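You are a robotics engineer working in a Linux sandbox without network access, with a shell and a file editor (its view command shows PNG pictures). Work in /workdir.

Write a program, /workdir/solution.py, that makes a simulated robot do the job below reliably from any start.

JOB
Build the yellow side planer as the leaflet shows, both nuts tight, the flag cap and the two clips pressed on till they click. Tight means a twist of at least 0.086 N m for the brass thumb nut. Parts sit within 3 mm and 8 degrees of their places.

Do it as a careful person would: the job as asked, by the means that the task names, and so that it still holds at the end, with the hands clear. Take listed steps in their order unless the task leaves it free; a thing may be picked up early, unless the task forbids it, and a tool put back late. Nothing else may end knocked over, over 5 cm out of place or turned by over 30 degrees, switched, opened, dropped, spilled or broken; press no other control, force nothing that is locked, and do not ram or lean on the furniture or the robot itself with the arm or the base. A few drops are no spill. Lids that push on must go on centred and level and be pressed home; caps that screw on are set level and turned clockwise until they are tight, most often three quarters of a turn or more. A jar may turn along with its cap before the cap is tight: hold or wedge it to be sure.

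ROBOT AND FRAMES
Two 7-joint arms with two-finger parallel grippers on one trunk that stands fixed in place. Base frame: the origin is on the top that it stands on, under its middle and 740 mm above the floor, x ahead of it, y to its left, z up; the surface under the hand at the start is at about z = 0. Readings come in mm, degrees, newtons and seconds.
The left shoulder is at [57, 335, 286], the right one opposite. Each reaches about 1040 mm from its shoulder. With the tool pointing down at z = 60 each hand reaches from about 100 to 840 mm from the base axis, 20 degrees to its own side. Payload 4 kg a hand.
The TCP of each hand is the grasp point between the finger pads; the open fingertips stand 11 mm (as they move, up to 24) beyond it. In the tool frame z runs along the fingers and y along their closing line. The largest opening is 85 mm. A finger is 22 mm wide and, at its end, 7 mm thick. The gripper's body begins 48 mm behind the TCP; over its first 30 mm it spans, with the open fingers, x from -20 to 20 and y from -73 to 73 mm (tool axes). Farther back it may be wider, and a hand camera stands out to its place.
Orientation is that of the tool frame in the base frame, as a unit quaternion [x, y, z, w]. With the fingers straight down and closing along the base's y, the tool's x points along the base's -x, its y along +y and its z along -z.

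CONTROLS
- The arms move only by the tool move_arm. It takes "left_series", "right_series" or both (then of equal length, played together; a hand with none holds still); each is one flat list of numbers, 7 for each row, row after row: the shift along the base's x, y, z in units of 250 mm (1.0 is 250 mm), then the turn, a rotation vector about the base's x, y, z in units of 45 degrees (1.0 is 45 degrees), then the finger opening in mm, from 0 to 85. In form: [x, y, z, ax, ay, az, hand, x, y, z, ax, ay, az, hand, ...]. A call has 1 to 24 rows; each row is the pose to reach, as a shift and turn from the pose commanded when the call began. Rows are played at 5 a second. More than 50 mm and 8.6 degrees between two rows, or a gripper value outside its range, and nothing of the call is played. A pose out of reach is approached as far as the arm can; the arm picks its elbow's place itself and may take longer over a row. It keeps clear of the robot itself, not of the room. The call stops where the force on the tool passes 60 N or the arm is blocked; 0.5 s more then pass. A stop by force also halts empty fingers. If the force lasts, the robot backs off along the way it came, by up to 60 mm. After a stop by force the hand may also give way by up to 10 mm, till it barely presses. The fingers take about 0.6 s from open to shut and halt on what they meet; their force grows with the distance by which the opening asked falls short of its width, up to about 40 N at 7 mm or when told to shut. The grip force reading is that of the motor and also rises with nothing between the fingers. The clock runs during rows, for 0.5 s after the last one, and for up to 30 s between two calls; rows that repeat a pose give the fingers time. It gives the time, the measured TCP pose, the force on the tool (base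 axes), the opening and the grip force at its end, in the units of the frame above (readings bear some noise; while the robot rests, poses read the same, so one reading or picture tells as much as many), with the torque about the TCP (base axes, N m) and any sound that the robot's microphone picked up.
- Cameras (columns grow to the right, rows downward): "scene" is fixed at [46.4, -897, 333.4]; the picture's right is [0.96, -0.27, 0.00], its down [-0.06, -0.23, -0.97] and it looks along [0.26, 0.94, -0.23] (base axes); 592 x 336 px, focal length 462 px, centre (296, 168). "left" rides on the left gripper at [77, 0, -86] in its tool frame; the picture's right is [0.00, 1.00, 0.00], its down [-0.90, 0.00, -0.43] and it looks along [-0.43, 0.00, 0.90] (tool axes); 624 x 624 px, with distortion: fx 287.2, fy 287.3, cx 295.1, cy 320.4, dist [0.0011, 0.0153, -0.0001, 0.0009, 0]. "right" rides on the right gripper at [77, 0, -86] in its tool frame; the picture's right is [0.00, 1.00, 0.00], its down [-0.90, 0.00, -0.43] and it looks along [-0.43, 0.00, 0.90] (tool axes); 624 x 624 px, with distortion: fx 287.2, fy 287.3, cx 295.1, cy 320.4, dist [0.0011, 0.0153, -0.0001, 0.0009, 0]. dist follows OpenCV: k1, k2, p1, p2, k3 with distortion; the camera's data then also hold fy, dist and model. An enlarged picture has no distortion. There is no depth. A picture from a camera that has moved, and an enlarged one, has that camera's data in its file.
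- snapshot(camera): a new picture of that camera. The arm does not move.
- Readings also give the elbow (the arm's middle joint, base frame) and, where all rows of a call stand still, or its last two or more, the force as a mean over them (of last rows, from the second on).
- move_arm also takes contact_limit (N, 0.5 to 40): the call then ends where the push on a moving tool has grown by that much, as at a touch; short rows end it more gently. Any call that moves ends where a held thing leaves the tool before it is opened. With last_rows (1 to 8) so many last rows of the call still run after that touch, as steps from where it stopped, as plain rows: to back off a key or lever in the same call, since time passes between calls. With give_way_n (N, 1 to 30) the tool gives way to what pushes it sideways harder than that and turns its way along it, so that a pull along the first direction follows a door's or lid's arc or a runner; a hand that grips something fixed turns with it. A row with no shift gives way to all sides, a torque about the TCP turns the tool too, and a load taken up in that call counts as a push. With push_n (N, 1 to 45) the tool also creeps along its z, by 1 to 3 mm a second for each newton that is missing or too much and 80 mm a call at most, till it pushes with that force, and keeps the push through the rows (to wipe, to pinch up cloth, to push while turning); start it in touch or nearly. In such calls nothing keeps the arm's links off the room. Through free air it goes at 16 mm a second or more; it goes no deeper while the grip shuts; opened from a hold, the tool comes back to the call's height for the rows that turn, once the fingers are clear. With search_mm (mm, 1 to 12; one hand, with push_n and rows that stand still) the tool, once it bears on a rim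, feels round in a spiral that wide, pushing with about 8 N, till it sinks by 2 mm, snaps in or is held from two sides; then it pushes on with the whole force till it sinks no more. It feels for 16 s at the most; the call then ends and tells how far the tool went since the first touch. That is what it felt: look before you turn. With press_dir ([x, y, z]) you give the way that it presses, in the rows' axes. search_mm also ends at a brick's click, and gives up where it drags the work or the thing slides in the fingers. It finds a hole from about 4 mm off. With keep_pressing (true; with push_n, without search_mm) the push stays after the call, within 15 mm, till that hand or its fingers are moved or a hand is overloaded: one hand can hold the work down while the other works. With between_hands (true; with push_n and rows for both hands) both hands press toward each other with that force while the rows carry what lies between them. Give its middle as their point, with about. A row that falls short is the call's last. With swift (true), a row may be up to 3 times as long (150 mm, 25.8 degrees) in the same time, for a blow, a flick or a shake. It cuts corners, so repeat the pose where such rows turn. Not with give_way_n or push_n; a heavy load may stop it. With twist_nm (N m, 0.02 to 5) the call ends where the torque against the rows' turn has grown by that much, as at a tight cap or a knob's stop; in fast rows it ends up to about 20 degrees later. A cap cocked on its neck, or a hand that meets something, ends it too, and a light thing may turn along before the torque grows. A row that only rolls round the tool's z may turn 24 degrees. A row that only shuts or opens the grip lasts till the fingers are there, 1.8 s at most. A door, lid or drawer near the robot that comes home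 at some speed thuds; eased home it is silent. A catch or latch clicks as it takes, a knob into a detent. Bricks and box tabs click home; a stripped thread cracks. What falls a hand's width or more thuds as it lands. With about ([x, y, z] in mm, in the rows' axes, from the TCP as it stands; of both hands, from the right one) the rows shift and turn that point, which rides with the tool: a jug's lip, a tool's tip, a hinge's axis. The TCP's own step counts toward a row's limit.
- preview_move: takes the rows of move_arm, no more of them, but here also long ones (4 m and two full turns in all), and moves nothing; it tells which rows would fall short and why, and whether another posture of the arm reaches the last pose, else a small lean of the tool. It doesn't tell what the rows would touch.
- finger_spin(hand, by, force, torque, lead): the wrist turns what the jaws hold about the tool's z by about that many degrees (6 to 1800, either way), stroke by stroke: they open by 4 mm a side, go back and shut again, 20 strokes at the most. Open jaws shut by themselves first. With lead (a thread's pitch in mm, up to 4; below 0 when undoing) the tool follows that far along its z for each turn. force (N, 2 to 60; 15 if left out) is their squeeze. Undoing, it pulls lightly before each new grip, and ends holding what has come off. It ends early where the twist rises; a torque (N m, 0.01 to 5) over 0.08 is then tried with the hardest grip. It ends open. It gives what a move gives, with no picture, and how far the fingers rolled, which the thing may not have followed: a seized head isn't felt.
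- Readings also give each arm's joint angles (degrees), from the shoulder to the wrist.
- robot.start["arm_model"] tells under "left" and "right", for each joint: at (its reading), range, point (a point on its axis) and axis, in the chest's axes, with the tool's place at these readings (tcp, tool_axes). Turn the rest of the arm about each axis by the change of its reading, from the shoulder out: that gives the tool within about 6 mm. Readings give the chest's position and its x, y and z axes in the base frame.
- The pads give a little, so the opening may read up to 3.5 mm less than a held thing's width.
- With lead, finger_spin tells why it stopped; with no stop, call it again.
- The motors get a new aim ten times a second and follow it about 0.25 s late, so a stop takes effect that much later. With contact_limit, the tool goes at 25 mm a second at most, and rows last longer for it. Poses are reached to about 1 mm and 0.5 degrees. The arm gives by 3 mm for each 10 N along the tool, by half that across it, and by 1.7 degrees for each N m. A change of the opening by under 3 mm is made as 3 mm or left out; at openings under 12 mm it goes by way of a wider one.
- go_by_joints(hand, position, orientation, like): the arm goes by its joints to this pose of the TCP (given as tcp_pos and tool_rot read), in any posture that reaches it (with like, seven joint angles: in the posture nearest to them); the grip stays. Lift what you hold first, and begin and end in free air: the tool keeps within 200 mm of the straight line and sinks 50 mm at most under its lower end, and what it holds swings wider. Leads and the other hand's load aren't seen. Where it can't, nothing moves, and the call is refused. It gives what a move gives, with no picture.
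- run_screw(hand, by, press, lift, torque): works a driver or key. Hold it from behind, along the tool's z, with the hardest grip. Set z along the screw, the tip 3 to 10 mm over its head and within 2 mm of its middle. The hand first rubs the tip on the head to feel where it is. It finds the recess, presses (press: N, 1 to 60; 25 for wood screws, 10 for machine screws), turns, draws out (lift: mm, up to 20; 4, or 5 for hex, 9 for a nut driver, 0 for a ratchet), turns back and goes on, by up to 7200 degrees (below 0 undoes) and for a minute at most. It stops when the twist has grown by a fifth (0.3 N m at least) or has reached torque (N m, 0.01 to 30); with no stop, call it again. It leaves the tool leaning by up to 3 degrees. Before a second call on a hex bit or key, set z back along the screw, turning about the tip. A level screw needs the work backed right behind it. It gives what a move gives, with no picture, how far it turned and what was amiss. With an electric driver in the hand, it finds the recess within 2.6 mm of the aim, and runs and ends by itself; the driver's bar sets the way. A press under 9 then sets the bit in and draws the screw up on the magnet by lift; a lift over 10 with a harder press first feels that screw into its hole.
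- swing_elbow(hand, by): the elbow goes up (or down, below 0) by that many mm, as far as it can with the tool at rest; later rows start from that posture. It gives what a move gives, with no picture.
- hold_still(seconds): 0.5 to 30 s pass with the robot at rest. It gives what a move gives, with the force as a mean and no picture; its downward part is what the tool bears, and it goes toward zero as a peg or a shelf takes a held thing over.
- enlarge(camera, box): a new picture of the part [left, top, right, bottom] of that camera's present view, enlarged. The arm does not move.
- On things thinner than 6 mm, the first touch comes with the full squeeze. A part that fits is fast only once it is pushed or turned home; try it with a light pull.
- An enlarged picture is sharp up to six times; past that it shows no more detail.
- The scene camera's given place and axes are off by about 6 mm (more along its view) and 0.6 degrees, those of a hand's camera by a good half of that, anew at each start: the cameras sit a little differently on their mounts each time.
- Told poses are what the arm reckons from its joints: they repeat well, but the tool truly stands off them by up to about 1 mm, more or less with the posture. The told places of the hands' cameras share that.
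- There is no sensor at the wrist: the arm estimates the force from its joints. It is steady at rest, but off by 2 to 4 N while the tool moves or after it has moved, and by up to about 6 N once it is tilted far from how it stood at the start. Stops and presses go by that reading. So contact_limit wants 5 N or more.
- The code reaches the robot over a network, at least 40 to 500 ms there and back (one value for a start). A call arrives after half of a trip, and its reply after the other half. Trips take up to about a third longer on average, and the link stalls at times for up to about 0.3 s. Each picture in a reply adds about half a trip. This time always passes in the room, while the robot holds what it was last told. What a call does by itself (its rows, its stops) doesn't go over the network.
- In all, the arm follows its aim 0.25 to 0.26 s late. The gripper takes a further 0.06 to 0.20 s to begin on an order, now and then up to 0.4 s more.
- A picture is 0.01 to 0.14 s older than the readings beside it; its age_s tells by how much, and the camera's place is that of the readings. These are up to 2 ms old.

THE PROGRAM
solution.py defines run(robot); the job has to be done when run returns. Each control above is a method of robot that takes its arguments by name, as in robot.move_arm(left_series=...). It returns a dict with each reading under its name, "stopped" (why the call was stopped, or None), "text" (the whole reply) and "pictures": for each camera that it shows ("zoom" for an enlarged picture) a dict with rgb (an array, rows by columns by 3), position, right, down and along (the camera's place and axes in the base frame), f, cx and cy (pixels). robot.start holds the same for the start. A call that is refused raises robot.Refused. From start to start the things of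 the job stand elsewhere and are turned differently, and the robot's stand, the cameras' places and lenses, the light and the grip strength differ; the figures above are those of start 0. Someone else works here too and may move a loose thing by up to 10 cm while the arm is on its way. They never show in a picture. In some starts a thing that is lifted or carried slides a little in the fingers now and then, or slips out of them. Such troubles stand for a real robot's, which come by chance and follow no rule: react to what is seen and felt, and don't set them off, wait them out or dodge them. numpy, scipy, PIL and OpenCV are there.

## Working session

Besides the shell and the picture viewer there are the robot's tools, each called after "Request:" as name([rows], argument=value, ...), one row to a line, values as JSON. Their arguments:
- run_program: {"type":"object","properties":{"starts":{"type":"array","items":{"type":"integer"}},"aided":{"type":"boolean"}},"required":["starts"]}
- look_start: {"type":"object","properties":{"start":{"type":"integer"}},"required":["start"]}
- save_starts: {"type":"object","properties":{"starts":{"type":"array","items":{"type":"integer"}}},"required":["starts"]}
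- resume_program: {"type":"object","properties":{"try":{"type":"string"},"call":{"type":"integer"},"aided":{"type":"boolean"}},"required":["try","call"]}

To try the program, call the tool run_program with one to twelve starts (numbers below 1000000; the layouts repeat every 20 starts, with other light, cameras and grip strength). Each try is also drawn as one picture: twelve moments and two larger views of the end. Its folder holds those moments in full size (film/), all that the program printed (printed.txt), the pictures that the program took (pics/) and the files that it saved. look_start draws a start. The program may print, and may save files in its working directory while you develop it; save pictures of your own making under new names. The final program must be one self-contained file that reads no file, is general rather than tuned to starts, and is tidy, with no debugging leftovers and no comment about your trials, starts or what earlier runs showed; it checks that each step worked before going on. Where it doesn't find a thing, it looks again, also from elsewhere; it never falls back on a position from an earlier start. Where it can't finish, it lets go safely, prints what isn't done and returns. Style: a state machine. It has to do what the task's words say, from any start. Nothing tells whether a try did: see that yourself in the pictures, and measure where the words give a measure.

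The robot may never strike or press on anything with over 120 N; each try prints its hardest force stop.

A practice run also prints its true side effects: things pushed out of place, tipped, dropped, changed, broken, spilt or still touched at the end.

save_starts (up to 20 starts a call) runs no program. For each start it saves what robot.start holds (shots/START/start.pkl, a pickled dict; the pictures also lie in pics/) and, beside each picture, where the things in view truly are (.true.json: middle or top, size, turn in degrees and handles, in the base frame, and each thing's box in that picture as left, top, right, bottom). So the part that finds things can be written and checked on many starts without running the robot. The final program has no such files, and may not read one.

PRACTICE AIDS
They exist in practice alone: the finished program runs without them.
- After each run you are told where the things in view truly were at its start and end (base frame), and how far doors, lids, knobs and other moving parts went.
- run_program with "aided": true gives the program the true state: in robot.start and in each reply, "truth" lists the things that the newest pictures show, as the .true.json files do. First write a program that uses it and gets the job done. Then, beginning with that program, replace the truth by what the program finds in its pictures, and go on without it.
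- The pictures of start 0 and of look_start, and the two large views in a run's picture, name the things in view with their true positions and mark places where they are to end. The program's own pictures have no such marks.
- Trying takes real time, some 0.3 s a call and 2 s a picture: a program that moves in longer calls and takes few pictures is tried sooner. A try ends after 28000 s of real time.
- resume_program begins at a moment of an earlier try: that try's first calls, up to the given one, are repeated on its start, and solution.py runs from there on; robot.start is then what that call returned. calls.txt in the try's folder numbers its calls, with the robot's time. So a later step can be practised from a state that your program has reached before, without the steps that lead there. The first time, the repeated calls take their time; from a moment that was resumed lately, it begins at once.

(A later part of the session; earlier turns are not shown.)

```bash
cd /workdir && sed -n 276,345p runs/039_start142/log.txt | cut -c1-220; ls runs/039_start142 | head -30; ls runs/039_start142 | wc -l
```

```text
  #232 t746 move_a1 r  p[255.  -86.8  58.7] F[ 1.4  1.3 -1.3] M[-0.04, 0.05, 0.29] w23.7 g0.0  
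  #233 t747 move_a3 r  p[254.2 -87.1 103.9] F[ 1.4 -0.3 -1.9] M[0.29, 0.06, 0.21] w23.7 g0.1  
   seat#234 slug d[ 0.2 -0.  -1.  -0.7 -0.6  0. ] s0.90/0.90 n92
[CHOOSE #234 t747]
== slug[348.2 100.9  25.7] up[-1.  0. -0.] l c5.7 lean 20/54 w15/27 g2.0 VIA [ 398.5 -118.6   19.8] up[-0.3  0.   1. ] skew 4s
== RAKE left c2.2 lean 0 by [-23.3  86.9] 5s
[APPROACH #234 t747]
  #235 t757 move_a3 r  p[254.5 -87.6 217.2] F[ 1.1  1.8 -1. ] M[-0.21, 0.0, 0.15] w23.7 g0.0  
  #236 t761 go_by_ r  p[ 253.9 -559.5  525.8] F[ 0.  -0.3 -1.5] M[0.14, -0.06, -0.13] w23.7 g0.1 dq[ 3.1  0.   2.3 -0.5  0.6  0.4 -0.6] 
  #237 t769 go_by_ l  p[342.6 101.5 216.2] F[-0.1  1.3  1.2] M[-0.04, -0.03, 0.13] w23.7 g0.0 dq[-2.6 -0.2 -3.2  0.1  1.1 -0.1 -0.9] 
  #238 t770 move_a5 l  p[342.6 101.7 101.3] F[0.7 0.9 1.6] M[-0.04, 0.04, 0.15] w30.8 g0.1  
   confirm#239 slug[347.1 100.2  25.7] up[-1.  0. -0.] s0.77 f0.66 v1.00 w1.56 d[-1.1 -0.8  0.1 -0.   0.   0.3]
[RAKE #239 t770]
  #240 t772 move_a1 l  p[341.5 100.9  91.5] F[ 0.1 -0.7  1.3] M[0.14, 0.0, 0.13] w30.4 g0.0  
  #241 t774 move_a9 l {'contact_limit': 8.0} p[341.8 100.6  46. ] F[0.1 0.8 1.5] M[-0.1, -0.02, 0.04] w30.4 g0.1  
   feel#241 free d[ 0.1 -0.1 -0.5  0.1 -0.1  0.2] F[0.1 0.8 1.5]
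  #242 t779 move_a19 l {'contact_limit': 8.0} p[318.8 188.5  46.2] F[ 0.3 -0.7 -0.8] M[0.24, 0.05, 0.0] w30.8 g0.2  
   feel#242 free d[-0.8  0.1 -0.3  0.  -0.1  0.2] F[ 0.3 -0.7 -0.8]
  #243 t780 move_a4 l  p[318.9 188.3 102.3] F[ 0.3 -0.9 -1.1] M[0.15, 0.02, -0.13] w30.8 g0.1  
[SURVEY #243 t780]
  #244 t782 move_a3 l  p[319.8 187.9 216.9] F[-0.9 -0.3  0.3] M[0.11, -0.13, -0.08] w30.8 g0.0  
  #245 t784 go_by_ l  p[285.7 150.4 395.7] F[ 1.2 -0.9 -0.7] M[0.22, 0.21, -0.11] w30.8 g0.1 dq[-0.3 -0.1  0.  -0.3 -0.2  0.2  0.5] 
  #246 t786 move_a2 l  p[285.8 150.5 395.4] F[ 1.3 -0.9 -0.7] M[0.22, 0.22, -0.1] w85.2 g0.0  
   base#247 d[ 0.   0.6  0.4  0.1 -0.1 -0.1] s0.94/0.94 n633
   id#249 cover[405.5 154.5  33.4] up[0. 0. 1.] s0.96 f1.00 v1.00 w2.19 0.5s
   id#250 long foam [259.  185.7  27. ] up[ 0. -0.  1.] s0.98 f0.97 v1.00 w2.33 0.2s
   id#251 thumb nut[326.8 -71.9  37.8] up[-0.9 -0.  -0.4] s0.31 f0.37 v1.00 w0.80 UNSURE 0.6s
   id#252 tow arm[691.2 256.6  29.4] up[-0.  0.  1.] s0.32 f0.77 v1.00 w1.04 UNSURE 1.5s
   id#253 slug[349.6 136.   27. ] up[ 0. -0.  1.] s0.50 f0.69 v1.00 w1.57 UNSURE 1.9s
  #254 t801 go_by_ l  p[342.6 431.8 525.5] F[ 0.1 -2.3 -0.3] M[0.46, -0.11, 0.05] w85.2 g0.0 dq[ 4.1  0.1  3.1 -0.4  0.7  0.4 -0.7] 
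  #255 t809 go_by_ r  p[ 285.3 -279.7  395.8] F[ 0.6 -0.5  0.6] M[0.19, -0.11, 0.13] w23.7 g0.1 dq[-1.4  0.3 -0.9 -0.3 -0.4  0.2  0.6] 
  #256 t811 move_a2 r  p[ 285.3 -279.7  395.8] F[ 0.7 -0.5  0.5] M[0.19, -0.13, 0.12] w85.2 g0.1  
   id#258 tow arm[ 445.5 -279.5   47.3] up[0. 0. 1.] s0.90 f0.83 v1.00 w1.92 1.8s
   id#259 slug[ 678.7 -404.5    7.4] up[-1.  0.  0.] s0.21 f0.34 v1.00 w0.61 UNSURE 2.0s
   id#260 flag cap[ 178.6 -239.3   24. ] up[0. 0. 1.] s0.66 f0.75 v1.00 w1.66 1.4s
  #261 t826 go_by_ r  p[ 254.4 -559.3  525.7] F[ 0.8 -0.3 -1.5] M[0.32, -0.14, -0.18] w85.2 g0.1 dq[ 4.1  0.2  2.9 -0.5  0.9  0.5 -0.9] 
  #262 t835 go_by_ l  p[400.5 330.5 395.8] F[-0.3  0.2  0.5] M[0.02, 0.0, 0.03] w85.2 g0.0 dq[-0.6  0.5 -1.3 -0.4  0.7  0.5 -0.6] 
   id#264 slug[350.3 137.6  25.4] up[-1. -0. -0.] s0.83 f0.52 v0.98 w1.63 2.0s
   id#265 tail brack[691.6 488.2  14.9] up[ 0. -0.  1.] s0.36 f0.77 v1.00 w1.05 UNSURE 1.7s
   id#266 tail brack[698.2 453.4   7. ] up[ 1.  -0.  -0.2] s0.37 f0.79 v1.00 w0.86 UNSURE 1.8s
   id#267 flag cap[155.6 144.2  23.6] up[-1. -0. -0.] s0.26 f0.36 v1.00 w0.60 UNSURE 2.4s
  #268 t854 go_by_ l  p[343.5 431.7 525.8] F[-0.6 -0.1 -1.1] M[0.16, -0.06, -0.01] w85.2 g0.1 dq[-0.2  0.2 -0.4 -0.6  0.2  0.4  0. ] 
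  #269 t863 go_by_ r  p[ 400.3 -450.6  395. ] F[ 1.6  0.3 -1. ] M[0.03, 0.05, 0.13] w85.2 g0.1 dq[-3.5 -0.2 -3.9 -0.2  0.4  0.1 -0.4] 
   id#271 slug[ 684.4 -383.1    7.4] up[-1. -0. -0.] s0.28 f0.55 v1.00 w0.79 UNSURE 2.1s
   id#272 slug[ 680.7 -489.7    7.4] up[-1. -0.  0.] s0.26 f0.32 v1.00 w0.66 UNSURE 2.1s
   id#273 slug[ 682.6 -473.9    7.4] up[-1.  0.  0.] s0.23 f0.49 v1.00 w0.71 UNSURE 1.8s
  #274 t879 go_by_ r  p[ 254.5 -559.6  525.5] F[ 1.1  0.2 -1.4] M[0.01, 0.12, -0.06] w85.2 g0.1 dq[ 2.   0.2  1.8 -0.5  0.   0.5 -0.3] 
  #275 t886 go_by_ l  p[371.    0.6 251.1] F[-0.1  1.2  0.7] M[-0.02, 0.01, 0.04] w85.2 g0.0 dq[-2.3  0.1 -3.3 -0.3  1.4  0.3 -1.2] 
   id#277 slug[350.2 136.6  25.4] up[-1. -0. -0.] s0.46 f0.65 v0.98 w1.26 UNSURE 2.2s
  #278 t896 go_by_ l  p[343.4 432.3 526. ] F[ 0.4 -1.5  0.8] M[0.35, 0.07, -0.01] w85.2 g0.0 dq[ 2.2  0.3  1.6 -0.7  0.6  0.6 -0.5] 
  #279 t905 go_by_ r  p[ 370.  -149.9  251.4] F[ 1.3  0.  -1.3] M[0.07, -0.19, 0.04] w85.2 g0.0 dq[-2.7 -0.1 -3.3 -0.2  0.8  0.2 -0.9] 
   id#281 slug[345.9 132.4  27. ] up[-0.  0.  1.] s0.34 f0.52 v1.00 w1.27 UNSURE 2.2s
  #282 t916 go_by_ r  p[ 253.9 -559.5  526.1] F[ 1.4  0.4 -1.2] M[0.16, 0.0, -0.17] w85.2 g0.0 dq[ 1.8  0.1  1.3 -0.5  0.4  0.4 -0.1] 
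  #283 t924 go_by_ l  p[330.1  61.  351.4] F[1.2 0.7 1. ] M[0.1, 0.23, 0.09] w85.2 g0.0 dq[-0.4 -0.1 -0.6 -0.1  0.3  0.1  0.1] 
   id#285 slug[350.3 136.3  25.4] up[-1.  0. -0.] s0.84 f0.61 v0.98 w1.92 2.0s
   surveyed; missing {} clutter 1
[CHOOSE #285 t924]
== slug[350.3 136.3  25.4] up[-1.  0. -0.] l c2.5 lean 0/0 w15/23 g2.0 VIA [ 404.3 -128.4   25.4] up[-1.  0.  0.] skew 7s
== RAKE left c1.9 lean 10 by [-23.3  86.9] 3s
[APPROACH #285 t924]
  #286 t938 move_a1 l  p[330.3  60.5 351.7] F[ 0.2 -0.8  0.5] M[0.29, 0.1, 0.04] w32.8 g0.1  
  #287 t944 go_by_ l  p[347.6 136.8 216.6] F[-1.   0.5  0.8] M[-0.12, -0.26, 0.1] w32.8 g0.0 dq[-1.9  0.2 -2.2 -0.5  0.6  0.6 -1. ] 
  #288 t946 move_a5 l  p[348.1 136.8 101.5] F[-0.1  0.5  0.8] M[-0.08, -0.01, 0.1] w32.8 g0.0  
   confirm#289 slug[350.5 136.7  25.3] up[-1. -0. -0.] s0.88 f0.53 v0.97 w1.62 d[ 0.2  0.4 -0.1 -0.  -0.   0.1]
[RAKE #289 t946]
  #290 t947 move_a1 l  p[347.7 137.5  91.5] F[-0.1  0.4  1.9] M[0.0, -0.14, 0.14] w32.8 g0.1  
  #291 t950 move_a9 l {'contact_limit': 8.0} p[347.8 137.2  46.4] F[-0.2  0.   1.8] M[-0.04, -0.17, 0.2] w32.8 g0.1  
   feel#291 free d[-0.1  0.1 -0.2  0.1 -0.1  0.1] F[-0.2  0.   1.8]
  #292 t954 move_a18 l {'contact_limit': 8.0} p[324.3 223.3  46.6] F[0.2 0.  0.8] M[0.08, -0.07, 0.05] w32.8 g0.0  
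   feel#292 free d[-0.1 -0.4 -0.   0.  -0.1  0.2] F[0.2 0.  0.8]
calls.txt
film
film.png
log.txt
o0004_id.jpg
o0016_base.jpg
o0018_id.jpg
o0019_id.jpg
o0020_id.jpg
o0021_id.jpg
o0022_id.jpg
o0023_id.jpg
o0024_id.jpg
o0025_id.jpg
o0026_id.jpg
o0027_id.jpg
o0028_id.jpg
o0029_id.jpg
o0030_id.jpg
o0034_id.jpg
o0035_id.jpg
o0036_id.jpg
o0037_id.jpg
o0038_id.jpg
o0039_id.jpg
o0040_id.jpg
o0041_id.jpg
o0042_id.jpg
o0046_id.jpg
o0050_id.jpg
1190
```

```bash
cd /workdir && python3 dev/m.py 520 3 039_start142:239,285,289,344,373,436 && cat src/e_kinds.py
```

```text
# ---------------------------------------------------------------- how each kind of part lies, is held and goes on

UPRIGHT, ON_SIDE, UPSIDE_DOWN = np.eye(4), turn(EY, 90), turn(EY, 180)
ROUND = 24
ALL_ROUND, ACROSS_X, ACROSS_Y = range(0, 360, 360 // ROUND), (90, 270), (0, 180)
TILTS = [base + tilt for base in (0, 90, 180, 270) for tilt in (-30, -20, -10, 0, 10, 20, 30, 37, 45, 53)]
ASIDES = (0, -5, 5)


@dataclass(eq=False)
class Pinch:
    """A place at which to hold a part. With no yaw and no tilt the tool points down its z and closes along its y."""
    place: np.ndarray
    yaws: tuple
    width: float
    insets: tuple           # how far behind the fingertips the place may lie, the best first
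    tilts: tuple = tuple(TILTS)
    asides: tuple = (0,)    # how far off the pads' middle line it may lie
    cost: float = 0.0


@dataclass(eq=False)
class Grip:
    tool: np.ndarray        # the tool's pose in the part's frame, once the part is held
    taking: np.ndarray      # and while the fingers shut: they turn the part by the difference
    width: float
    cost: float = 0.0
    sound: bool = True      # whether it is square, and in the middle of the pads
    rakes: bool = False     # whether the fingers stay open, and only slide the part along


@dataclass(eq=False)
class Kind:
    name: str
    shape: Shape
    colour: str
    pinches: list
    rests: list                     # the turns in which it lies on a top, the usual one first
    symmetry: int = 1               # in how many turns about its z it looks the same
    reversible: bool = False        # whether it looks the same upside down
    bored: bool = False             # whether a dark hole in its underside tells its ends apart
    gentle: bool = False            # whether more than a touch would swing it in the fingers
    engages: float = 10.0           # how far above its seat it meets what guides it
    drops: float = 0.0              # from how far above its seat it may be let go
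    overshoot: float = 2.5          # how far past its seat it is aimed, to be sure of a touch
    squeeze: float = 18.0           # by how much the opening asked falls short of its width
    steepest: float = 62.0          # how far the tool may lean as it is set in place
    tips: tuple = (0,)              # how far off upright it may be let go, to tip onto its foot
    painted: Shape = None           # the part of it that has its colour
    balance: np.ndarray = None      # its centre of weight

    def __post_init__(self):
        self.painted = self.painted or self.shape
        self.balance = self.shape.skin().mean(axis=0) if self.balance is None else self.balance

    @property
    def soft(self):
        return self.squeeze < 10

    @property
    def plain(self):
        """Its colour, if it has that all over."""
        return self.colour if self.painted is self.shape else None

    def askew(self, T):
        return min(angle_between(T[2, :3], rest[2, :3]) for rest in self.rests) > 4

    def usual(self, T):
        """Of the poses in which the part looks as it does in that one, one that is close to a rest."""
        if self.symmetry == ROUND and abs(T[2, 2]) < 0.9:
            return T @ turn(EZ, np.degrees(np.arctan2(-T[2, 1], -T[2, 0])))
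        alike = [T @ turn(EZ, 360 * k / self.symmetry) for k in range(self.symmetry)]
        alike += [T @ shift(*2 * self.shape.middle) @ UPSIDE_DOWN] if self.reversible else []
        return max(alike, key=lambda A: min(0.9, max(A[2, :3] @ rest[2, :3] for rest in self.rests)))

    def height(self, T, seat):
        """How far the part at that pose is above its seat; a raised corner of its body counts, too."""
        corners = self.shape.solids[0].corners
        return max(T[2, 3] - seat[2, 3], (apply(T, corners) - apply(seat, corners))[:, 2].max() - 1)

    def grips(self, T, cramped=False):
        """The grips from above for the part at that pose; for a cramped place also skew ones, and at the pads' edges."""
        skews = [(0, 0, 0), (18, 0, 0), (-18, 0, 0), (0, 0, 20), (0, 0, -20)] if cramped else [(0, 0, 0)]
        for pinch in self.pinches:
            rolling = pinch.yaws is ALL_ROUND and abs(T[2, 2]) < 0.9        # a shallow grip would let it roll out
            for yaw, tilt, skew in itertools.product(pinch.yaws, pinch.tilts, skews):
                if skew[2] and pinch.yaws is ALL_ROUND and not rolling:
                    continue
                square = pinch.place @ turn(EZ, yaw) @ turn(EY, 180 + tilt)
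                skewed = square @ pose(rotation(skew))
                up = T[2, :3] @ skewed[:3, :3]
                if up[0] < -0.45 or abs(up[1]) > 0.45 or up[2] > -0.57:
                    continue
                for inset, aside in itertools.product(pinch.insets, ASIDES + (-8, 8) if cramped else pinch.asides):
                    back = shift(aside, 0, inset - fingertip(pinch.width - 2))
                    cost = pinch.cost + (abs(inset - pinch.insets[0]) + abs(aside)) / 8 + any(skew) + (rolling and inset < 3)
                    yield Grip(square @ back, skewed @ back, pinch.width, cost, not cramped)

    def straddles(self, T, way):
        """The poses in which the fingers stand before and behind the part at that pose, to rake it along a level way."""
        centre, ground = apply(T, self.balance), self.shape.lowest(T)
        for across in (side * rotation(EZ * yaw) @ way for side in (1, -1) for yaw in range(-30, 31, 15)):
            spread = (apply(T, self.shape.skin()) - centre) @ across
            middle, width = centre + across * (spread.min() + spread.max()) / 2, np.ptp(spread)
            outline = pad(width + 8, 1).corners * (1, 0, 1)
            for tilt, above in itertools.product(range(-20, 55, 10), (3, 6.5)) if width < 65 else ():
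                tool = pose(np.c_[np.cross(across, EZ), across, EZ], np.r_[middle[:2], ground + above]) @ turn(EY, 180 + tilt)
                grip = inv(T) @ tool @ shift(*-outline[np.argmin(outline @ tool[2, :3])])
                yield Grip(grip, grip, width, 8 * (1 - abs(across @ way)) + above / 8, rakes=True)


def foam_kind(name, length):
    places, tilts = (0, -10, 10) if length < 60 else (0,), TILTS[1:8]
    pinches = [Pinch(shift(0, y, 14), ACROSS_X, 49, (3, 6, 9), tilts, cost=abs(y) / 25) for y in places]
    if length < 60:
        pinches += [Pinch(shift(x, 0, 14), ACROSS_Y, 49, (3, 6, 9), tilts, cost=abs(x) / 25) for x in places]
    else:
        pinches += [Pinch(shift(0, y, 14), ACROSS_X, 49, (6, 9), tilts, cost=2.5) for y in (-25, 25)]
    return Kind(name, foam_shape(length), "white", pinches, [UPRIGHT], 4 if length < 60 else 2, reversible=True,
                gentle=True, drops=6, overshoot=0, squeeze=9, painted=Shape([box((-24, 24), (0.5 - length / 2, length / 2 - 0.5), (17, 18))]))


def bracket_kind(name, post, height):
    place = shift(0, post, min(height - 8, 30))
    return Kind(name, bracket_shape(post, height), "black",
                [Pinch(place, ACROSS_X, 12, (7, 4)), Pinch(place, ACROSS_Y, 12, (7, 4), cost=1.0)],
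                [UPRIGHT, ON_SIDE, turn(EY, -90), turn(EX, -90)], engages=16, drops=2, steepest=35)


def endwise(length, insets):
    return Pinch(shift(z=length / 2) @ turn(EX, 90), ACROSS_Y, length, insets, cost=2.0)


def clip_kind(colour):
    pinches = [Pinch(shift(z=16), ACROSS_Y, 15, (4, 2, 7)), Pinch(shift(z=26), ACROSS_X, 14, (4, 2, 7), cost=0.7),
               Pinch(shift(z=21), ACROSS_Y, 14.6, (4, 2), cost=1.0), Pinch(shift(z=7), ACROSS_Y, 16, (4, 2), cost=1.5),
               Pinch(shift(z=6), ACROSS_X, 16, (4, 2), cost=2.0), Pinch(shift(z=28), ACROSS_X, 14, (12,), (0,)), endwise(42, (4, 2))]
    return Kind(f"{colour} clip", clip_shape(), colour, pinches, [ON_SIDE, UPRIGHT, turn(EX, 90)], 2, engages=9.5)


SLUG = Kind("slug", slug_shape(), "grey",
            [Pinch(shift(z=14), ALL_ROUND, 15, (3, 6), asides=ASIDES), Pinch(shift(z=9), ALL_ROUND, 15, (5, 3), cost=0.5),
             endwise(18, (4, 2))], [UPRIGHT, ON_SIDE], ROUND, reversible=True, gentle=True, drops=6, tips=(0, 16))
LONG_FOAM, SHORT_FOAM = foam_kind("long foam float", 114), foam_kind("short foam float", 49)
COVER = Kind("cover", cover_shape(), "yellow", [Pinch(shift(-30, -8, 21), ACROSS_X, 10, (6,), (0, 15))], [UPRIGHT],
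             engages=29, drops=18, steepest=20)
TOW_ARM, TAIL_BRACKET = bracket_kind("tow arm", 38, 49.5), bracket_kind("tail bracket", 36, 21.2)
NUT = Kind("thumb nut", nut_shape(), "brass", [Pinch(shift(z=7), ALL_ROUND, 17.5, (4.5, 2.5), asides=ASIDES), endwise(12.5, (5, 3))],
           [UPRIGHT, UPSIDE_DOWN, ON_SIDE], ROUND, bored=True, steepest=3, tips=(0, 16, 32))
FLAG = Kind("flag", flag_shape(), "orange", [Pinch(shift(z=5), ACROSS_Y, 16, (3.5, 2), range(-15, 31, 15))], [UPRIGHT],
            engages=18, drops=3, steepest=20, painted=Shape(flag_shape().solids[2:]), balance=np.array([20, -1, 3]))
CAP = Kind("flag cap", cap_shape(), "black", [Pinch(shift(z=5.5), ALL_ROUND, 13.5, (4, 2), asides=ASIDES), endwise(12, (4, 2))],
           [UPRIGHT, UPSIDE_DOWN, ON_SIDE], ROUND, bored=True, steepest=20, tips=(0, 16, 32))
RED_CLIP, BLUE_CLIP = clip_kind("red"), clip_kind("blue")
HULL = Kind("hull", hull_shape(), "yellow", [], [UPRIGHT])
PARTS = [COVER, LONG_FOAM, SHORT_FOAM, FLAG, RED_CLIP, BLUE_CLIP, NUT, TOW_ARM, TAIL_BRACKET, SLUG, CAP]

DECK = 26.6                         # the cover's top, in the hull's frame
POCKET_FLOOR = HALF_THICKNESS - POCKET_DEPTH
IN_JIG = {HULL: footed(HULL.shape, 0), COVER: footed(COVER.shape, HALF_THICKNESS - DECK)}


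@dataclass(eq=False)
class Step:
    kind: Kind
    seat: np.ndarray        # in the hull's frame
    way: str = "set"        # "set", "screw" or "press"

    @property
    def leeway(self):
        """A part that gets this close above its seat has found it."""
        return {"set": 2.8, "screw": 7.6, "press": 5.0}[self.way]


STEPS = [Step(SLUG, shift(x, y, POCKET_FLOOR + 1)) for x, y in SLUG_HOLES] + [
    Step(LONG_FOAM, shift(13, np.mean(POCKETS[0]), POCKET_FLOOR)),
    Step(SHORT_FOAM, shift(13, np.mean(POCKETS[1]), POCKET_FLOOR)),
    Step(COVER, shift(z=DECK - HALF_THICKNESS)),
    Step(TOW_ARM, shift(*STUDS[0], DECK)),
    Step(TAIL_BRACKET, shift(*STUDS[1], DECK)),
    Step(NUT, shift(*STUDS[0], DECK + 6), "screw"),
    Step(NUT, shift(*STUDS[1], DECK + 6), "screw"),
    Step(FLAG, shift(*PIVOT, DECK)),
    Step(CAP, shift(*PIVOT, DECK + 9.3), "press"),
    Step(RED_CLIP, shift(STUDS[0][0], STUDS[0][1] + 38, DECK + 49.5), "press"),
    Step(BLUE_CLIP, shift(STUDS[1][0], STUDS[1][1] + 36, DECK + 21.2), "press")]
```

View /workdir/v/m.jpg

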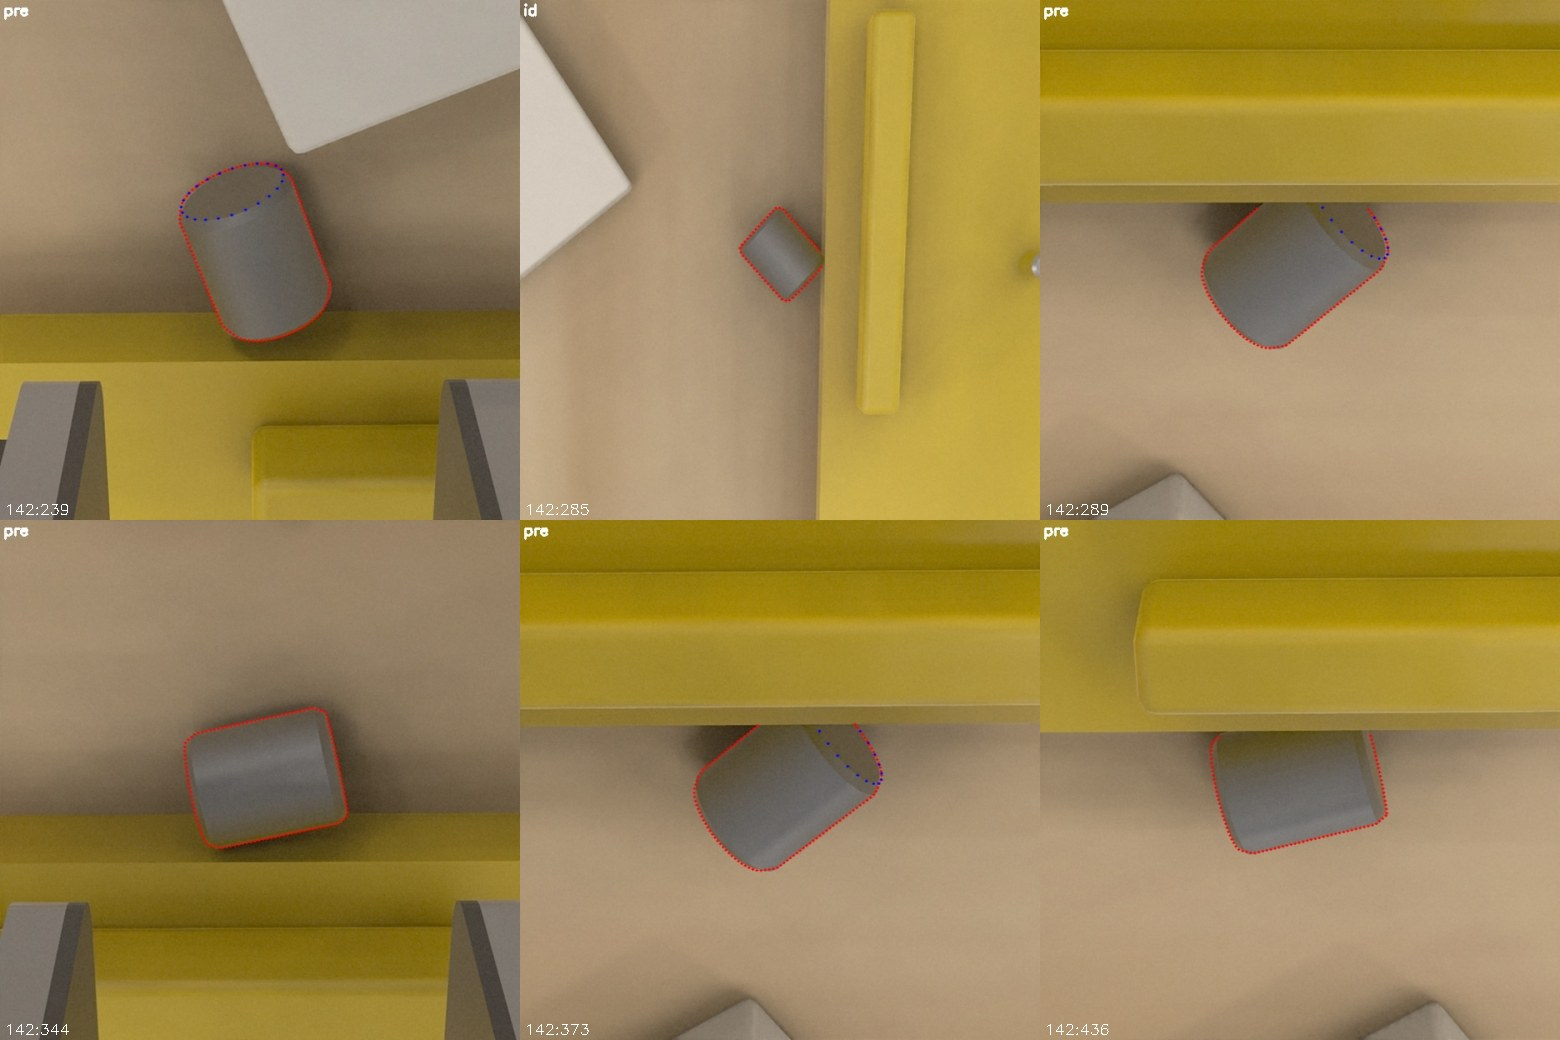

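```bash
cd /workdir && grep -n "== \|^[A-Z_]*: " runs/039_start143/log.txt | cut -c1-200; n=$(grep -n "RELEASE: the thumb nut" runs/039_start143/log.txt | head -1 | cut -d: -f1); sed -n "$((n-45)),$((n+75))p" runs/039_start143/log.txt | cut -c1-200
```

```text
42:== slug[336.5 298.4  27. ] up[-0. -0.  1.] l c0.2 lean 0/0 w15/27 g0.0   8s
72:== slug[125.8 146.2   9. ] up[ 0. -0.  1.] r c0.1 lean 0/0 w15/27 g0.0   5s
102:== slug[204.6 253.3  27. ] up[ 0. -0.  1.] r c0.7 lean 0/0 w15/27 g0.0   5s
130:== slug[167.7 240.2  27. ] up[ 0. -0.  1.] r c1.1 lean 10/10 w15/27 g0.0   3s
158:== long foam [285.5 179.2  27.1] up[ 0. -0.  1.] l c1.1 lean 0/0 w49/61 g0.0   1s
187:== short foam[285.3 298.9  27.1] up[0. 0. 1.] l c1.2 lean 10/10 w49/61 g0.4   1s
228:== cover[405.1 204.3  33.3] up[ 0. -0.  1.] l c0.5 lean 0/0 w10/22 g0.0   0s
259:== tow arm[ 437.8 -162.4   47.3] up[ 0. -0.  1.] r c0.0 lean 0/0 w12/24 g0.0   0s
288:== tail brack[ 442.  -310.5   32.9] up[-0.  0.  1.] r c0.5 lean 0/0 w12/30 g0.0   0s
323:== thumb nut[ 398.2 -144.7   24.3] up[ 0. -0.  1.] r c0.4 lean 0/0 w18/30 g0.2   3s
383:== thumb nut[ 204.9 -145.3   24.3] up[ 0. -0.  1.] l c0.4 lean 0/0 w18/30 g0.2   1s
442:RELEASE: the thumb nut is not on its seat
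485:== thumb nut[ 292.7 -147.7   56.9] up[-0. -0.  1.] r c0.0 lean 0/0 w18/30 g0.0   0s
510:== flag[ 327.  -293.9   29.6] up[-0.  0.  1.] r c0.6 lean 1/0 w16/28 g0.2   0s
542:== flag cap[ 277.5 -267.5   24. ] up[0. 0. 1.] r c0.8 lean 10/10 w14/26 g0.2   1s
578:== red clip[149.8 -71.6  18.3] up[-0.8 -0.1 -0.6] l c2.1 lean 8/30 w15/39 g0.2 VIA [411.3 106.5  25.9] up[-1.  0.  0.]  1s
606:== red clip[400.9 124.6  25.9] up[-1.  0.  0.] r c3.9 lean 37/53 w15/27 g0.2   1s
643:== blue clip[ 221.4 -340.    26. ] up[-1.  0. -0.] l c2.0 lean 9/10 w15/27 g0.2 VIA [400.9 145.4  25.9] up[-1.  0.  0.]  1s
667:== blue clip[400.9 124.6  25.9] up[-1.  0.  0.] l c3.2 lean 30/60 w15/27 g0.2   0s
   inhand#285 d[ 0.1  0.1  0.1  0.  -0.1 -0. ] s0.94 n113 w17.7 0.1s
  #286 t635 move_a7 l  p[ 292.4 -148.5  105.1] F[ 0.7 -0.4 -2.3] M[-0.01, 0.08, -0.28] w17.7 g40.7  
[INSERT #286 t635]
   base#287 d[ 0.2  0.2 -1.2 -0.1 -0.   0.2] s0.90/0.90 n257
   inhand#288 d[ 0.  0. -0. -0.  0.  0.] s0.94 n113 w17.7 0.1s
  #289 t637 move_a3 l  p[ 292.8 -148.1   93.6] F[-0.5 -0.8  1.8] M[0.05, -0.15, -0.18] w17.7 g40.6  
  #290 t638 move_a6 l {'contact_limit': 8.0} p[ 292.8 -148.3   85.6] F[1.  1.5 0.1] M[-0.28, 0.04, -0.12] w17.7 g40.4  stopped in row 6 (left hand): the force on the tool changed by as much as was ask
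   feel#290 hit d[-0.  -0.2  8.5  0.1 -0.2  0.1] F[1.  1.5 0.1]
   inhand#291 d[-0.  0. -0.  0. -0. -0.] s0.96 n113 w17.7 0.1s
   lower#291 ok h6.0 e0
[SCREW #291 t638]
  #292 t640 move_a4 l  p[ 293.2 -148.2   85.4] F[-2.3 -0.4  1.8] M[0.1, -0.1, -0.2] w18.0 g18.2  
  #293 t641 move_a1 l  p[ 293.3 -148.2   85.3] F[-1.5 -0.7  1.1] M[0.03, -0.16, -0.17] w24.0 g0.1  
  #294 t642 move_a1 l  p[ 293.3 -147.9   83. ] F[-1.4 -0.7  0.7] M[0.04, -0.14, -0.11] w24.0 g0.1  
  #295 t651 move_a24 l  p[ 293.4 -148.6   83.2] F[1.5 0.8 0.8] M[-0.06, 0.06, -0.14] w24.0 g0.0  
  #296 t660 move_a24 l  p[ 292.9 -148.3   82.2] F[2.2 1.  1. ] M[-0.05, 0.27, -0.12] w24.0 g0.1  
  #297 t669 move_a24 l  p[ 293.3 -148.7   82. ] F[ 1.3 -0.6 -1. ] M[0.02, 0.07, -0.27] w23.6 g0.0  
  #298 t678 move_a24 l  p[ 293.  -148.7   81.4] F[ 0.6  2.  -0.2] M[-0.32, 0.05, -0.17] w24.0 g0.1  
  #299 t687 move_a24 l  p[ 293.3 -148.7   80.9] F[-0.6  1.3 -0.9] M[-0.21, -0.22, -0.14] w24.0 g0.0  
  #300 t696 move_a24 l  p[ 293.5 -148.1   80. ] F[0.6 0.8 0.6] M[0.02, 0.13, -0.12] w24.0 g0.0  
  #301 t705 move_a24 l  p[ 293.1 -148.2   79.5] F[ 0.4 -0.5  0.3] M[0.06, 0.04, -0.21] w24.0 g0.0  
  #302 t714 move_a24 l  p[ 293.3 -149.    79.4] F[-1.   1.  -0.7] M[-0.21, -0.1, -0.23] w24.0 g0.1  
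  #303 t723 move_a24 l  p[ 293.4 -148.6   79.3] F[-0.6 -1.2 -0.2] M[0.21, -0.01, -0.1] w24.0 g0.0  
  #304 t732 move_a24 l  p[ 293.  -148.3   78. ] F[1.4 0.1 1.1] M[-0.04, 0.17, -0.19] w23.6 g0.0  
  #305 t735 move_a10 l  p[ 293.  -148.5   78.2] F[ 1.7 -0.3 -1.3] M[0.18, 0.29, -0.2] w24.0 g0.0  
  #306 t741 finger l {'by': 60.0, 'force': 15, 'torque': 0.18, 'lead': 0.8} p[ 293.4 -146.9   78.1] F[1.5 0.3 0.5] M[-0.08, 0.18, -0.2] w27.5 g0.0  fingers rolled: 60.0 | strokes: 1
  #307 t744 move_a11 l  p[ 293.3 -148.6   78.1] F[-0.4  1.1  0. ] M[-0.12, -0.11, -0.09] w23.6 g0.0  
  #308 t750 finger l {'by': 60.0, 'force': 15, 'torque': 0.18, 'lead': 0.8} p[ 293.7 -147.6   78. ] F[-0.9  0.6  1.6] M[-0.04, -0.26, -0.21] w27.5 g0.2  fingers rolled: 60.0 | strokes: 1
  #309 t753 move_a10 l  p[ 292.6 -148.6   78. ] F[-0.6  0.4  0.7] M[0.05, -0.13, -0.19] w23.6 g0.0  
  #310 t759 finger l {'by': 60.0, 'force': 15, 'torque': 0.18, 'lead': 0.8} p[ 293.2 -147.6   78.1] F[-1.1  2.5  1. ] M[-0.36, -0.23, -0.23] w26.4 g0.1  fingers rolled: 60.0 | strokes: 1
  #311 t762 move_a11 l  p[ 292.9 -148.9   78.8] F[ 0.   1.4 -0.8] M[-0.15, 0.15, -0.18] w23.1 g0.1  
  #312 t768 finger l {'by': 60.0, 'force': 15, 'torque': 0.18, 'lead': 0.8} p[ 293.6 -147.8   78.1] F[0.4 0.9 0. ] M[-0.13, -0.11, -0.13] w27.5 g0.0  fingers rolled: 60.0 | strokes: 1
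  #313 t771 move_a11 l  p[ 292.5 -148.9   78.2] F[ 0.  -0.8  1.8] M[0.2, 0.02, -0.02] w23.6 g0.1  
  #314 t778 finger l {'by': 60.0, 'force': 15, 'torque': 0.18, 'lead': 0.8} p[ 293.  -148.5   77.6] F[-0.3  1.3  1.6] M[-0.22, -0.08, -0.03] w27.5 g0.1  fingers rolled: 60.0 | strokes: 1
  #315 t780 move_a10 l  p[ 293.5 -148.7   77.9] F[-0.8  0.1 -0.2] M[0.07, -0.23, 0.02] w23.6 g0.1  
  #316 t787 finger l {'by': 60.0, 'force': 15, 'torque': 0.18, 'lead': 0.8} p[ 293.7 -147.9   77.8] F[ 1.3  1.4 -1.4] M[-0.14, 0.14, -0.26] w26.4 g0.2  fingers rolled: 60.0 | strokes: 1
  #317 t789 move_a10 l  p[ 293.8 -148.5   77.6] F[ 1.6 -0.2  2.4] M[0.0, 0.15, -0.11] w23.1 g0.0  
  #318 t803 finger l {'by': 60.0, 'force': 15, 'torque': 0.18, 'lead': 0.8} p[ 292.7 -148.6   77.7] F[-0.6 -0.3  1.3] M[0.18, 0.02, -0.12] w27.2 g0.1  fingers rolled: 47.0 | strokes: 2 | stopped: the 
  #319 t805 move_a5 l  p[ 293.6 -148.7   77.3] F[-0.1  2.3 -0.7] M[-0.32, -0.04, 0.05] w24.5 g0.0  
  #320 t818 finger l {'by': 60.0, 'force': 15, 'torque': 0.18, 'lead': 0.8} p[ 293.2 -148.2   77.1] F[-0.4  1.7 -0.1] M[-0.12, 0.0, -0.12] w27.2 g0.0  fingers rolled: 22.0 | strokes: 2 | stopped: the 
[RELEASE #320 t818]
  #321 t819 move_a1 l  p[ 293.2 -148.2   77.1] F[-0.5  1.7 -0.2] M[-0.12, -0.01, -0.13] w27.2 g0.1  
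  #322 t820 move_a3 l  p[ 292.7 -148.4  122.8] F[-0.8 -0.3  0.4] M[0.03, -0.12, -0.17] w27.2 g0.0  
   base#323 d[-0.5 -1.5  0.   0.2 -0.  -0.2] s0.92/0.92 n267
   seat#324 BAD thumb nut d[ 0.2  0.6  1.5 -0.2  0.1 -0. ] s0.63/0.63 n130
RELEASE: the thumb nut is not on its seat
[RECOVER #324 t820]
[SURVEY #324 t820]
  #325 t822 move_a3 l  p[ 292.7 -148.6  216.8] F[-0.2 -0.1  0.2] M[0.18, -0.2, -0.11] w27.2 g0.1  
  #326 t832 go_by_ l  p[284.6 149.8 395.4] F[0.3 2.3 1.7] M[-0.16, 0.06, -0.17] w27.2 g0.0 dq[-1.5 -0.1 -1.6 -0.2 -0.   0.1 -0.1] 
  #327 t833 move_a2 l  p[284.7 149.8 395.2] F[0.3 2.3 1.6] M[-0.15, 0.05, -0.17] w84.8 g0.0  
   base#328 d[ 0.5  1.7 -0.7 -0.  -0.1 -0. ] s0.86/0.86 n406
   id#330 flag cap[144.7 -56.5  35.9] up[0. 0. 1.] s0.31 f0.43 v1.00 w0.64 UNSURE 2.7s
   id#331 flag cap[155.5 -57.   26.9] up[-0.9 -0.   0.5] s0.35 f0.58 v1.00 w0.83 UNSURE 2.4s
  #332 t847 go_by_ l  p[342.3 431.6 525.2] F[-0.4 -1.1 -0.5] M[0.09, -0.08, -0.2] w84.8 g0.0 dq[ 4.  -0.1  3.  -0.3  0.7  0.3 -0.7] 
  #333 t856 go_by_ r  p[ 284.8 -279.9  395.5] F[0.3 0.6 0.5] M[0.02, 0.01, 0.1] w27.2 g0.0 dq[-2.6  0.5 -1.3 -0.3 -0.8  0.2  1.2] 
  #334 t857 move_a2 r  p[ 284.8 -280.   395.5] F[0.2 0.6 0.6] M[0.02, -0.01, 0.09] w84.8 g0.1  
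   id#336 slug[ 686.  -449.4    7.4] up[-1.  0.  0.] s0.19 f0.58 v1.00 w0.69 UNSURE 2.0s
   id#337 flag cap[ 277.5 -267.5   24. ] up[0. 0. 1.] s0.72 f0.70 v1.00 w1.67 0.9s
  #338 t869 go_by_ r  p[ 254.1 -559.   524.8] F[ 0.9 -0.6  0.5] M[0.09, 0.22, 0.09] w84.8 g0.0 dq[ 2.9 -0.1  2.2 -0.2  0.4  0.2 -0.7] 
  #339 t878 go_by_ l  p[399.7 330.4 395.8] F[1.8 1.1 1. ] M[-0.14, 0.25, -0.08] w84.8 g0.1 dq[ 1.4 -0.9  2.4 -0.3 -0.7  0.2  0.9] 
   id#341 thumb nut[254.5  44.6  53.5] up[-1. -0. -0.] s0.22 f0.09 v1.00 w0.47 UNSURE 0.5s
  #342 t889 go_by_ l  p[342.7 431.  525.6] F[-1.1  1.2 -0.7] M[-0.08, -0.2, -0.14] w84.8 g0.1 dq[-0.8  0.2 -0.9 -0.6  0.2  0.5 -0.1] 
  #343 t897 go_by_ r  p[ 399.9 -450.3  395.3] F[0.4 0.5 0.3] M[0.05, 0.2, -0.04] w84.8 g0.1 dq[-4.5 -0.4 -5.1 -0.2  0.4 -0.1 -0.5] 
  #345 t906 go_by_ r  p[ 254.3 -559.   525.2] F[0.7 0.1 0.7] M[0.09, 0.14, -0.05] w84.8 g0.0 dq[ 1.5 -0.2  1.2 -0.1  0.1  0.  -0.5] 
  #346 t914 go_by_ l  p[370.2  -0.3 251.8] F[0.1 0.7 1.2] M[0.12, -0.08, -0.01] w84.8 g0.1 dq[-2.2  0.1 -3.2 -0.4  1.4  0.4 -1.5] 
   id#348 thumb nut[ 343.4 -222.9   34.3] up[-0.9 -0.  -0.4] s0.45 f0.50 v1.00 w1.00 UNSURE 0.7s
  #349 t922 go_by_ l  p[343.2 431.3 525.9] F[0.1 0.6 0. ] M[0.18, -0.08, -0.13] w84.8 g0.1 dq[ 1.1  0.1  0.7 -0.6  0.4  0.4 -0.5] 
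  #350 t930 go_by_ r  p[ 370.  -150.3  251.6] F[ 0.6 -1.2  2.1] M[0.29, 0.01, 0.09] w84.8 g0.1 dq[-1.5 -0.  -2.1 -0.2  0.7  0.2 -0.9] 
   id#352 thumb nut[243.  -70.3  63.1] up[-0.7 -0.   0.8] s0.17 f0.58 v1.00 w1.00 UNSURE 0.5s
   id#353 thumb nut[251.1  30.4  53.5] up[-1.  0. -0.] s0.20 f0.14 v1.00 w0.39 UNSURE 0.4s
   id#354 thumb nut[ 292.7 -147.7   56.9] up[-0. -0.  1.] s0.63 f0.55 v1.00 w1.50 0.5s
   id#355 thumb nut[ 339.2 -228.7   42.1] up[-1.  -0.  -0.2] s0.50 f0.28 v1.00 w0.83 UNSURE 0.6s
  #356 t942 go_by_ r  p[ 254.  -559.4  525.4] F[ 1.2 -0.4  0.3] M[0.13, 0.2, -0.06] w84.8 g0.1 dq[ 2.3  0.1  1.8 -0.4  0.4  0.4 -0.4] 
  #357 t949 go_by_ l  p[329.4  60.3 351.5] F[-0.3  0.1 -1.2] M[0.09, -0.11, 0.01] w84.8 g0.2 dq[-2.6 -0.1 -3.1 -0.1  0.4  0.1 -0.6] 
   id#359 thumb nut[ 344.1 -221.5   33.5] up[-0.9  0.  -0.5] s0.47 f0.53 v1.00 w1.06 UNSURE 1.1s
   id#360 thumb nut[264.7  -5.4  50.9] up[-0.  0.  1.] s0.09 f0.42 v1.00 w0.71 UNSURE 0.7s
   id#361 thumb nut[261.1  13.3  50.9] up[-0.  0.  1.] s0.10 f0.45 v1.00 w0.73 UNSURE 0.6s
   id#362 thumb nut[ 334.  -318.6   34.9] up[ 0.  -0.3  1. ] s0.28 f0.60 v1.00 w0.73 UNSURE 0.8s
   id#363 thumb nut[275.8  -1.6  53.5] up[-1. -0. -0.] s0.20 f0.52 v1.00 w0.81 UNSURE 0.7s
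  #364 t962 go_by_ l  p[342.5 430.8 526. ] F[-0.1  2.5  0.1] M[-0.26, 0.02, -0.08] w84.8 g0.1 dq[ 2.5  0.1  1.7 -0.6  0.5  0.6 -0.8] 
  #365 t968 go_by_ r  p[ 330.4 -190.   351.7] F[-0.1  0.2 -0.3] M[0.01, -0.08, 0.24] w84.8 g0.0 dq[-12.6   0.2 -12.3  -0.5  -0.2   0.1   0.3] 
  #367 t975 go_by_ r  p[ 253.9 -559.1  524.7] F[-0.3  1.3  0. ] M[-0.18, -0.08, -0.01] w84.8 g0.1 dq[ 3.3  0.   2.7 -0.2  0.3  0.2 -0.3] 
  #368 t981 go_by_ l  p[330.3 329.5 301.8] F[ 0.2  1.3 -1.2] M[-0.14, -0.12, 0.01] w84.8 g0.1 dq[-1.3 -0.2 -1.2 -0.2 -0.1  0.2  0.3] 
  #370 t986 go_by_ l  p[342.4 431.1 525.6] F[ 2.6  2.3 -0.9] M[-0.37, 0.28, -0.16] w84.8 g0.1 dq[ 4.   0.   2.8 -0.4  0.9  0.4 -0.6] 
  #371 t993 go_by_ r  p[ 330.5 -420.2  301.2] F[-1.9  0.1  0.2] M[0.07, -0.31, 0.05] w84.8 g0.0 dq[-4.8  0.1 -4.8 -0.2  0.1  0.  -0.3] 
   surveyed; missing {} clutter 1
[CHOOSE #372 t993]
== thumb nut[ 292.7 -147.7   56.9] up[-0. -0.  1.] r c0.0 lean 0/0 w18/30 g0.0   0s
[APPROACH #372 t993]
  #373 t995 move_a1 r  p[ 330.5 -420.3  301.3] F[-1.9  0.1  0. ] M[0.03, -0.38, 0.07] w29.2 g0.0  
  #374 t999 go_by_ r  p[ 292.7 -148.5  216.4] F[-1.1 -0.8 -0.6] M[0.13, -0.09, 0.14] w29.2 g0.1 dq[-3.4 -0.1 -3.9 -0.2  0.7  0.2 -0.6] 
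  #375 t1000 move_a4 r  p[ 292.8 -148.4  133.7] F[-0.2 -0.7  0.3] M[0.27, 0.03, 0.25] w29.2 g0.0  
   confirm#376 thumb nut[ 292.4 -147.8   56.9] up[-0.  0.  1.] s0.87 f0.85 v1.00 w2.12 d[-0.3 -0.1  0.   0.   0.   0.3]
[GRASP #376 t1000]
  #377 t1002 move_a1 r  p[ 292.2 -148.2  123.5] F[-0.9 -0.1  0.3] M[0.07, -0.12, 0.09] w29.2 g0.1  
  #378 t1004 move_a9 r {'contact_limit': 10.0} p[ 292.2 -147.6   78.9] F[0.5 0.3 2.3] M[-0.1, 0.0, 0.08] w29.2 g0.0  
   feel#378 free d[-0.2  0.2  0.2 -0.2 -0.2 -0.2] F[0.5 0.3 2.3]
  #379 t1006 move_a1 r  p[ 291.9 -147.8   78.6] F[ 0.  -0.3  2.8] M[0.07, 0.11, 0.21] w17.7 g40.3  
[SCREW #379 t1006]
  #380 t1007 move_a4 r  p[ 292.4 -147.7   78.5] F[0.5 0.  1.1] M[0.06, 0.15, 0.06] w17.2 g17.4  
  #381 t1008 move_a1 r  p[ 292.4 -147.8   78.5] F[0.6 0.  1. ] M[0.06, 0.17, 0.03] w23.6 g0.1  
  #382 t1009 move_a1 r  p[ 292.4 -147.7   78.5] F[ 0.5 -0.1  1. ] M[0.1, 0.14, 0.03] w23.6 g0.0  
  #383 t1012 move_a10 r  p[ 291.9 -148.4   77.9] F[-0.9 -1.1  0.5] M[0.22, -0.09, 0.11] w23.6 g0.0  
  #384 t1022 finger r {'by': 60.0, 'force': 15, 'torque': 0.18, 'lead': 0.8} p[ 291.8 -148.4   77.8] F[-1.  -1.3  0.2] M[0.3, -0.16, -0.03] w26.9 g0.0  fingers rolled: 1.0 | strokes: 2 | stopped: the 
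  #385 t1023 move_a1 r  p[ 291.9 -148.3   77.8] F[ 0.5 -1.  -0.2] M[0.31, 0.07, 0.1] w23.6 g0.1  
  #386 t1036 finger r {'by': 60.0, 'force': 15, 'torque': 0.18, 'lead': 0.8} p[ 291.5 -148.7   77.7] F[-0.7 -0.5 -0.5] M[0.1, -0.03, 0.1] w27.2 g0.0  fingers rolled: 22.0 | strokes: 2 | stopped: the t
[RELEASE #386 t1036]
  #387 t1037 move_a1 r  p[ 291.5 -148.7   77.7] F[-0.7 -0.4 -0.6] M[0.09, -0.01, 0.1] w27.2 g0.0  
  #388 t1038 move_a3 r  p[ 290.9 -148.6  123.3] F[-0.6 -0.4 -0.3] M[0.2, 0.04, 0.03] w27.2 g0.0  
   base#389 d[ 0.4  2.5 -0.7 -0.   0.  -0.6] s0.98/0.91 n185
   seat#390 thumb nut d[0.3 0.2 0.6 0.1 0.2 0.1] s0.90/0.90 n132
[CHOOSE #390 t1038]
== flag[ 327.  -293.9   29.6] up[-0.  0.  1.] r c0.6 lean 1/0 w16/28 g0.2   0s
[APPROACH #390 t1038]
  #391 t1040 move_a3 r  p[ 291.2 -148.   217. ] F[-1.   0.3 -0.2] M[0.1, -0.06, 0.05] w27.2 g0.1  
  #392 t1048 go_by_ r  p[ 345.  -240.5  216.3] F[0.5 0.9 0.6] M[-0.05, 0.2, 0.11] w27.2 g0.1 dq[ 0.1 -0.2  0.4 -0.1 -0.3  0.2  0.7] 
  #393 t1050 move_a5 r  p[ 344.9 -240.8  109. ] F[-0.7 -0.2  1.5] M[0.22, -0.09, 0.18] w27.2 g0.2  
   confirm#394 flag[ 327.  -293.7   29.2] up[-0.  0.  1.] s0.93 f0.80 v1.00 w2.19 d[ 0.1  0.2 -0.1  0.3 -0.  -0.2]
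[GRASP #394 t1050]
  #395 t1051 move_a1 r  p[ 345.2 -240.9   99.1] F[-0.1 -1.4 -0.2] M[0.27, 0.02, 0.17] w27.2 g0.1  
```

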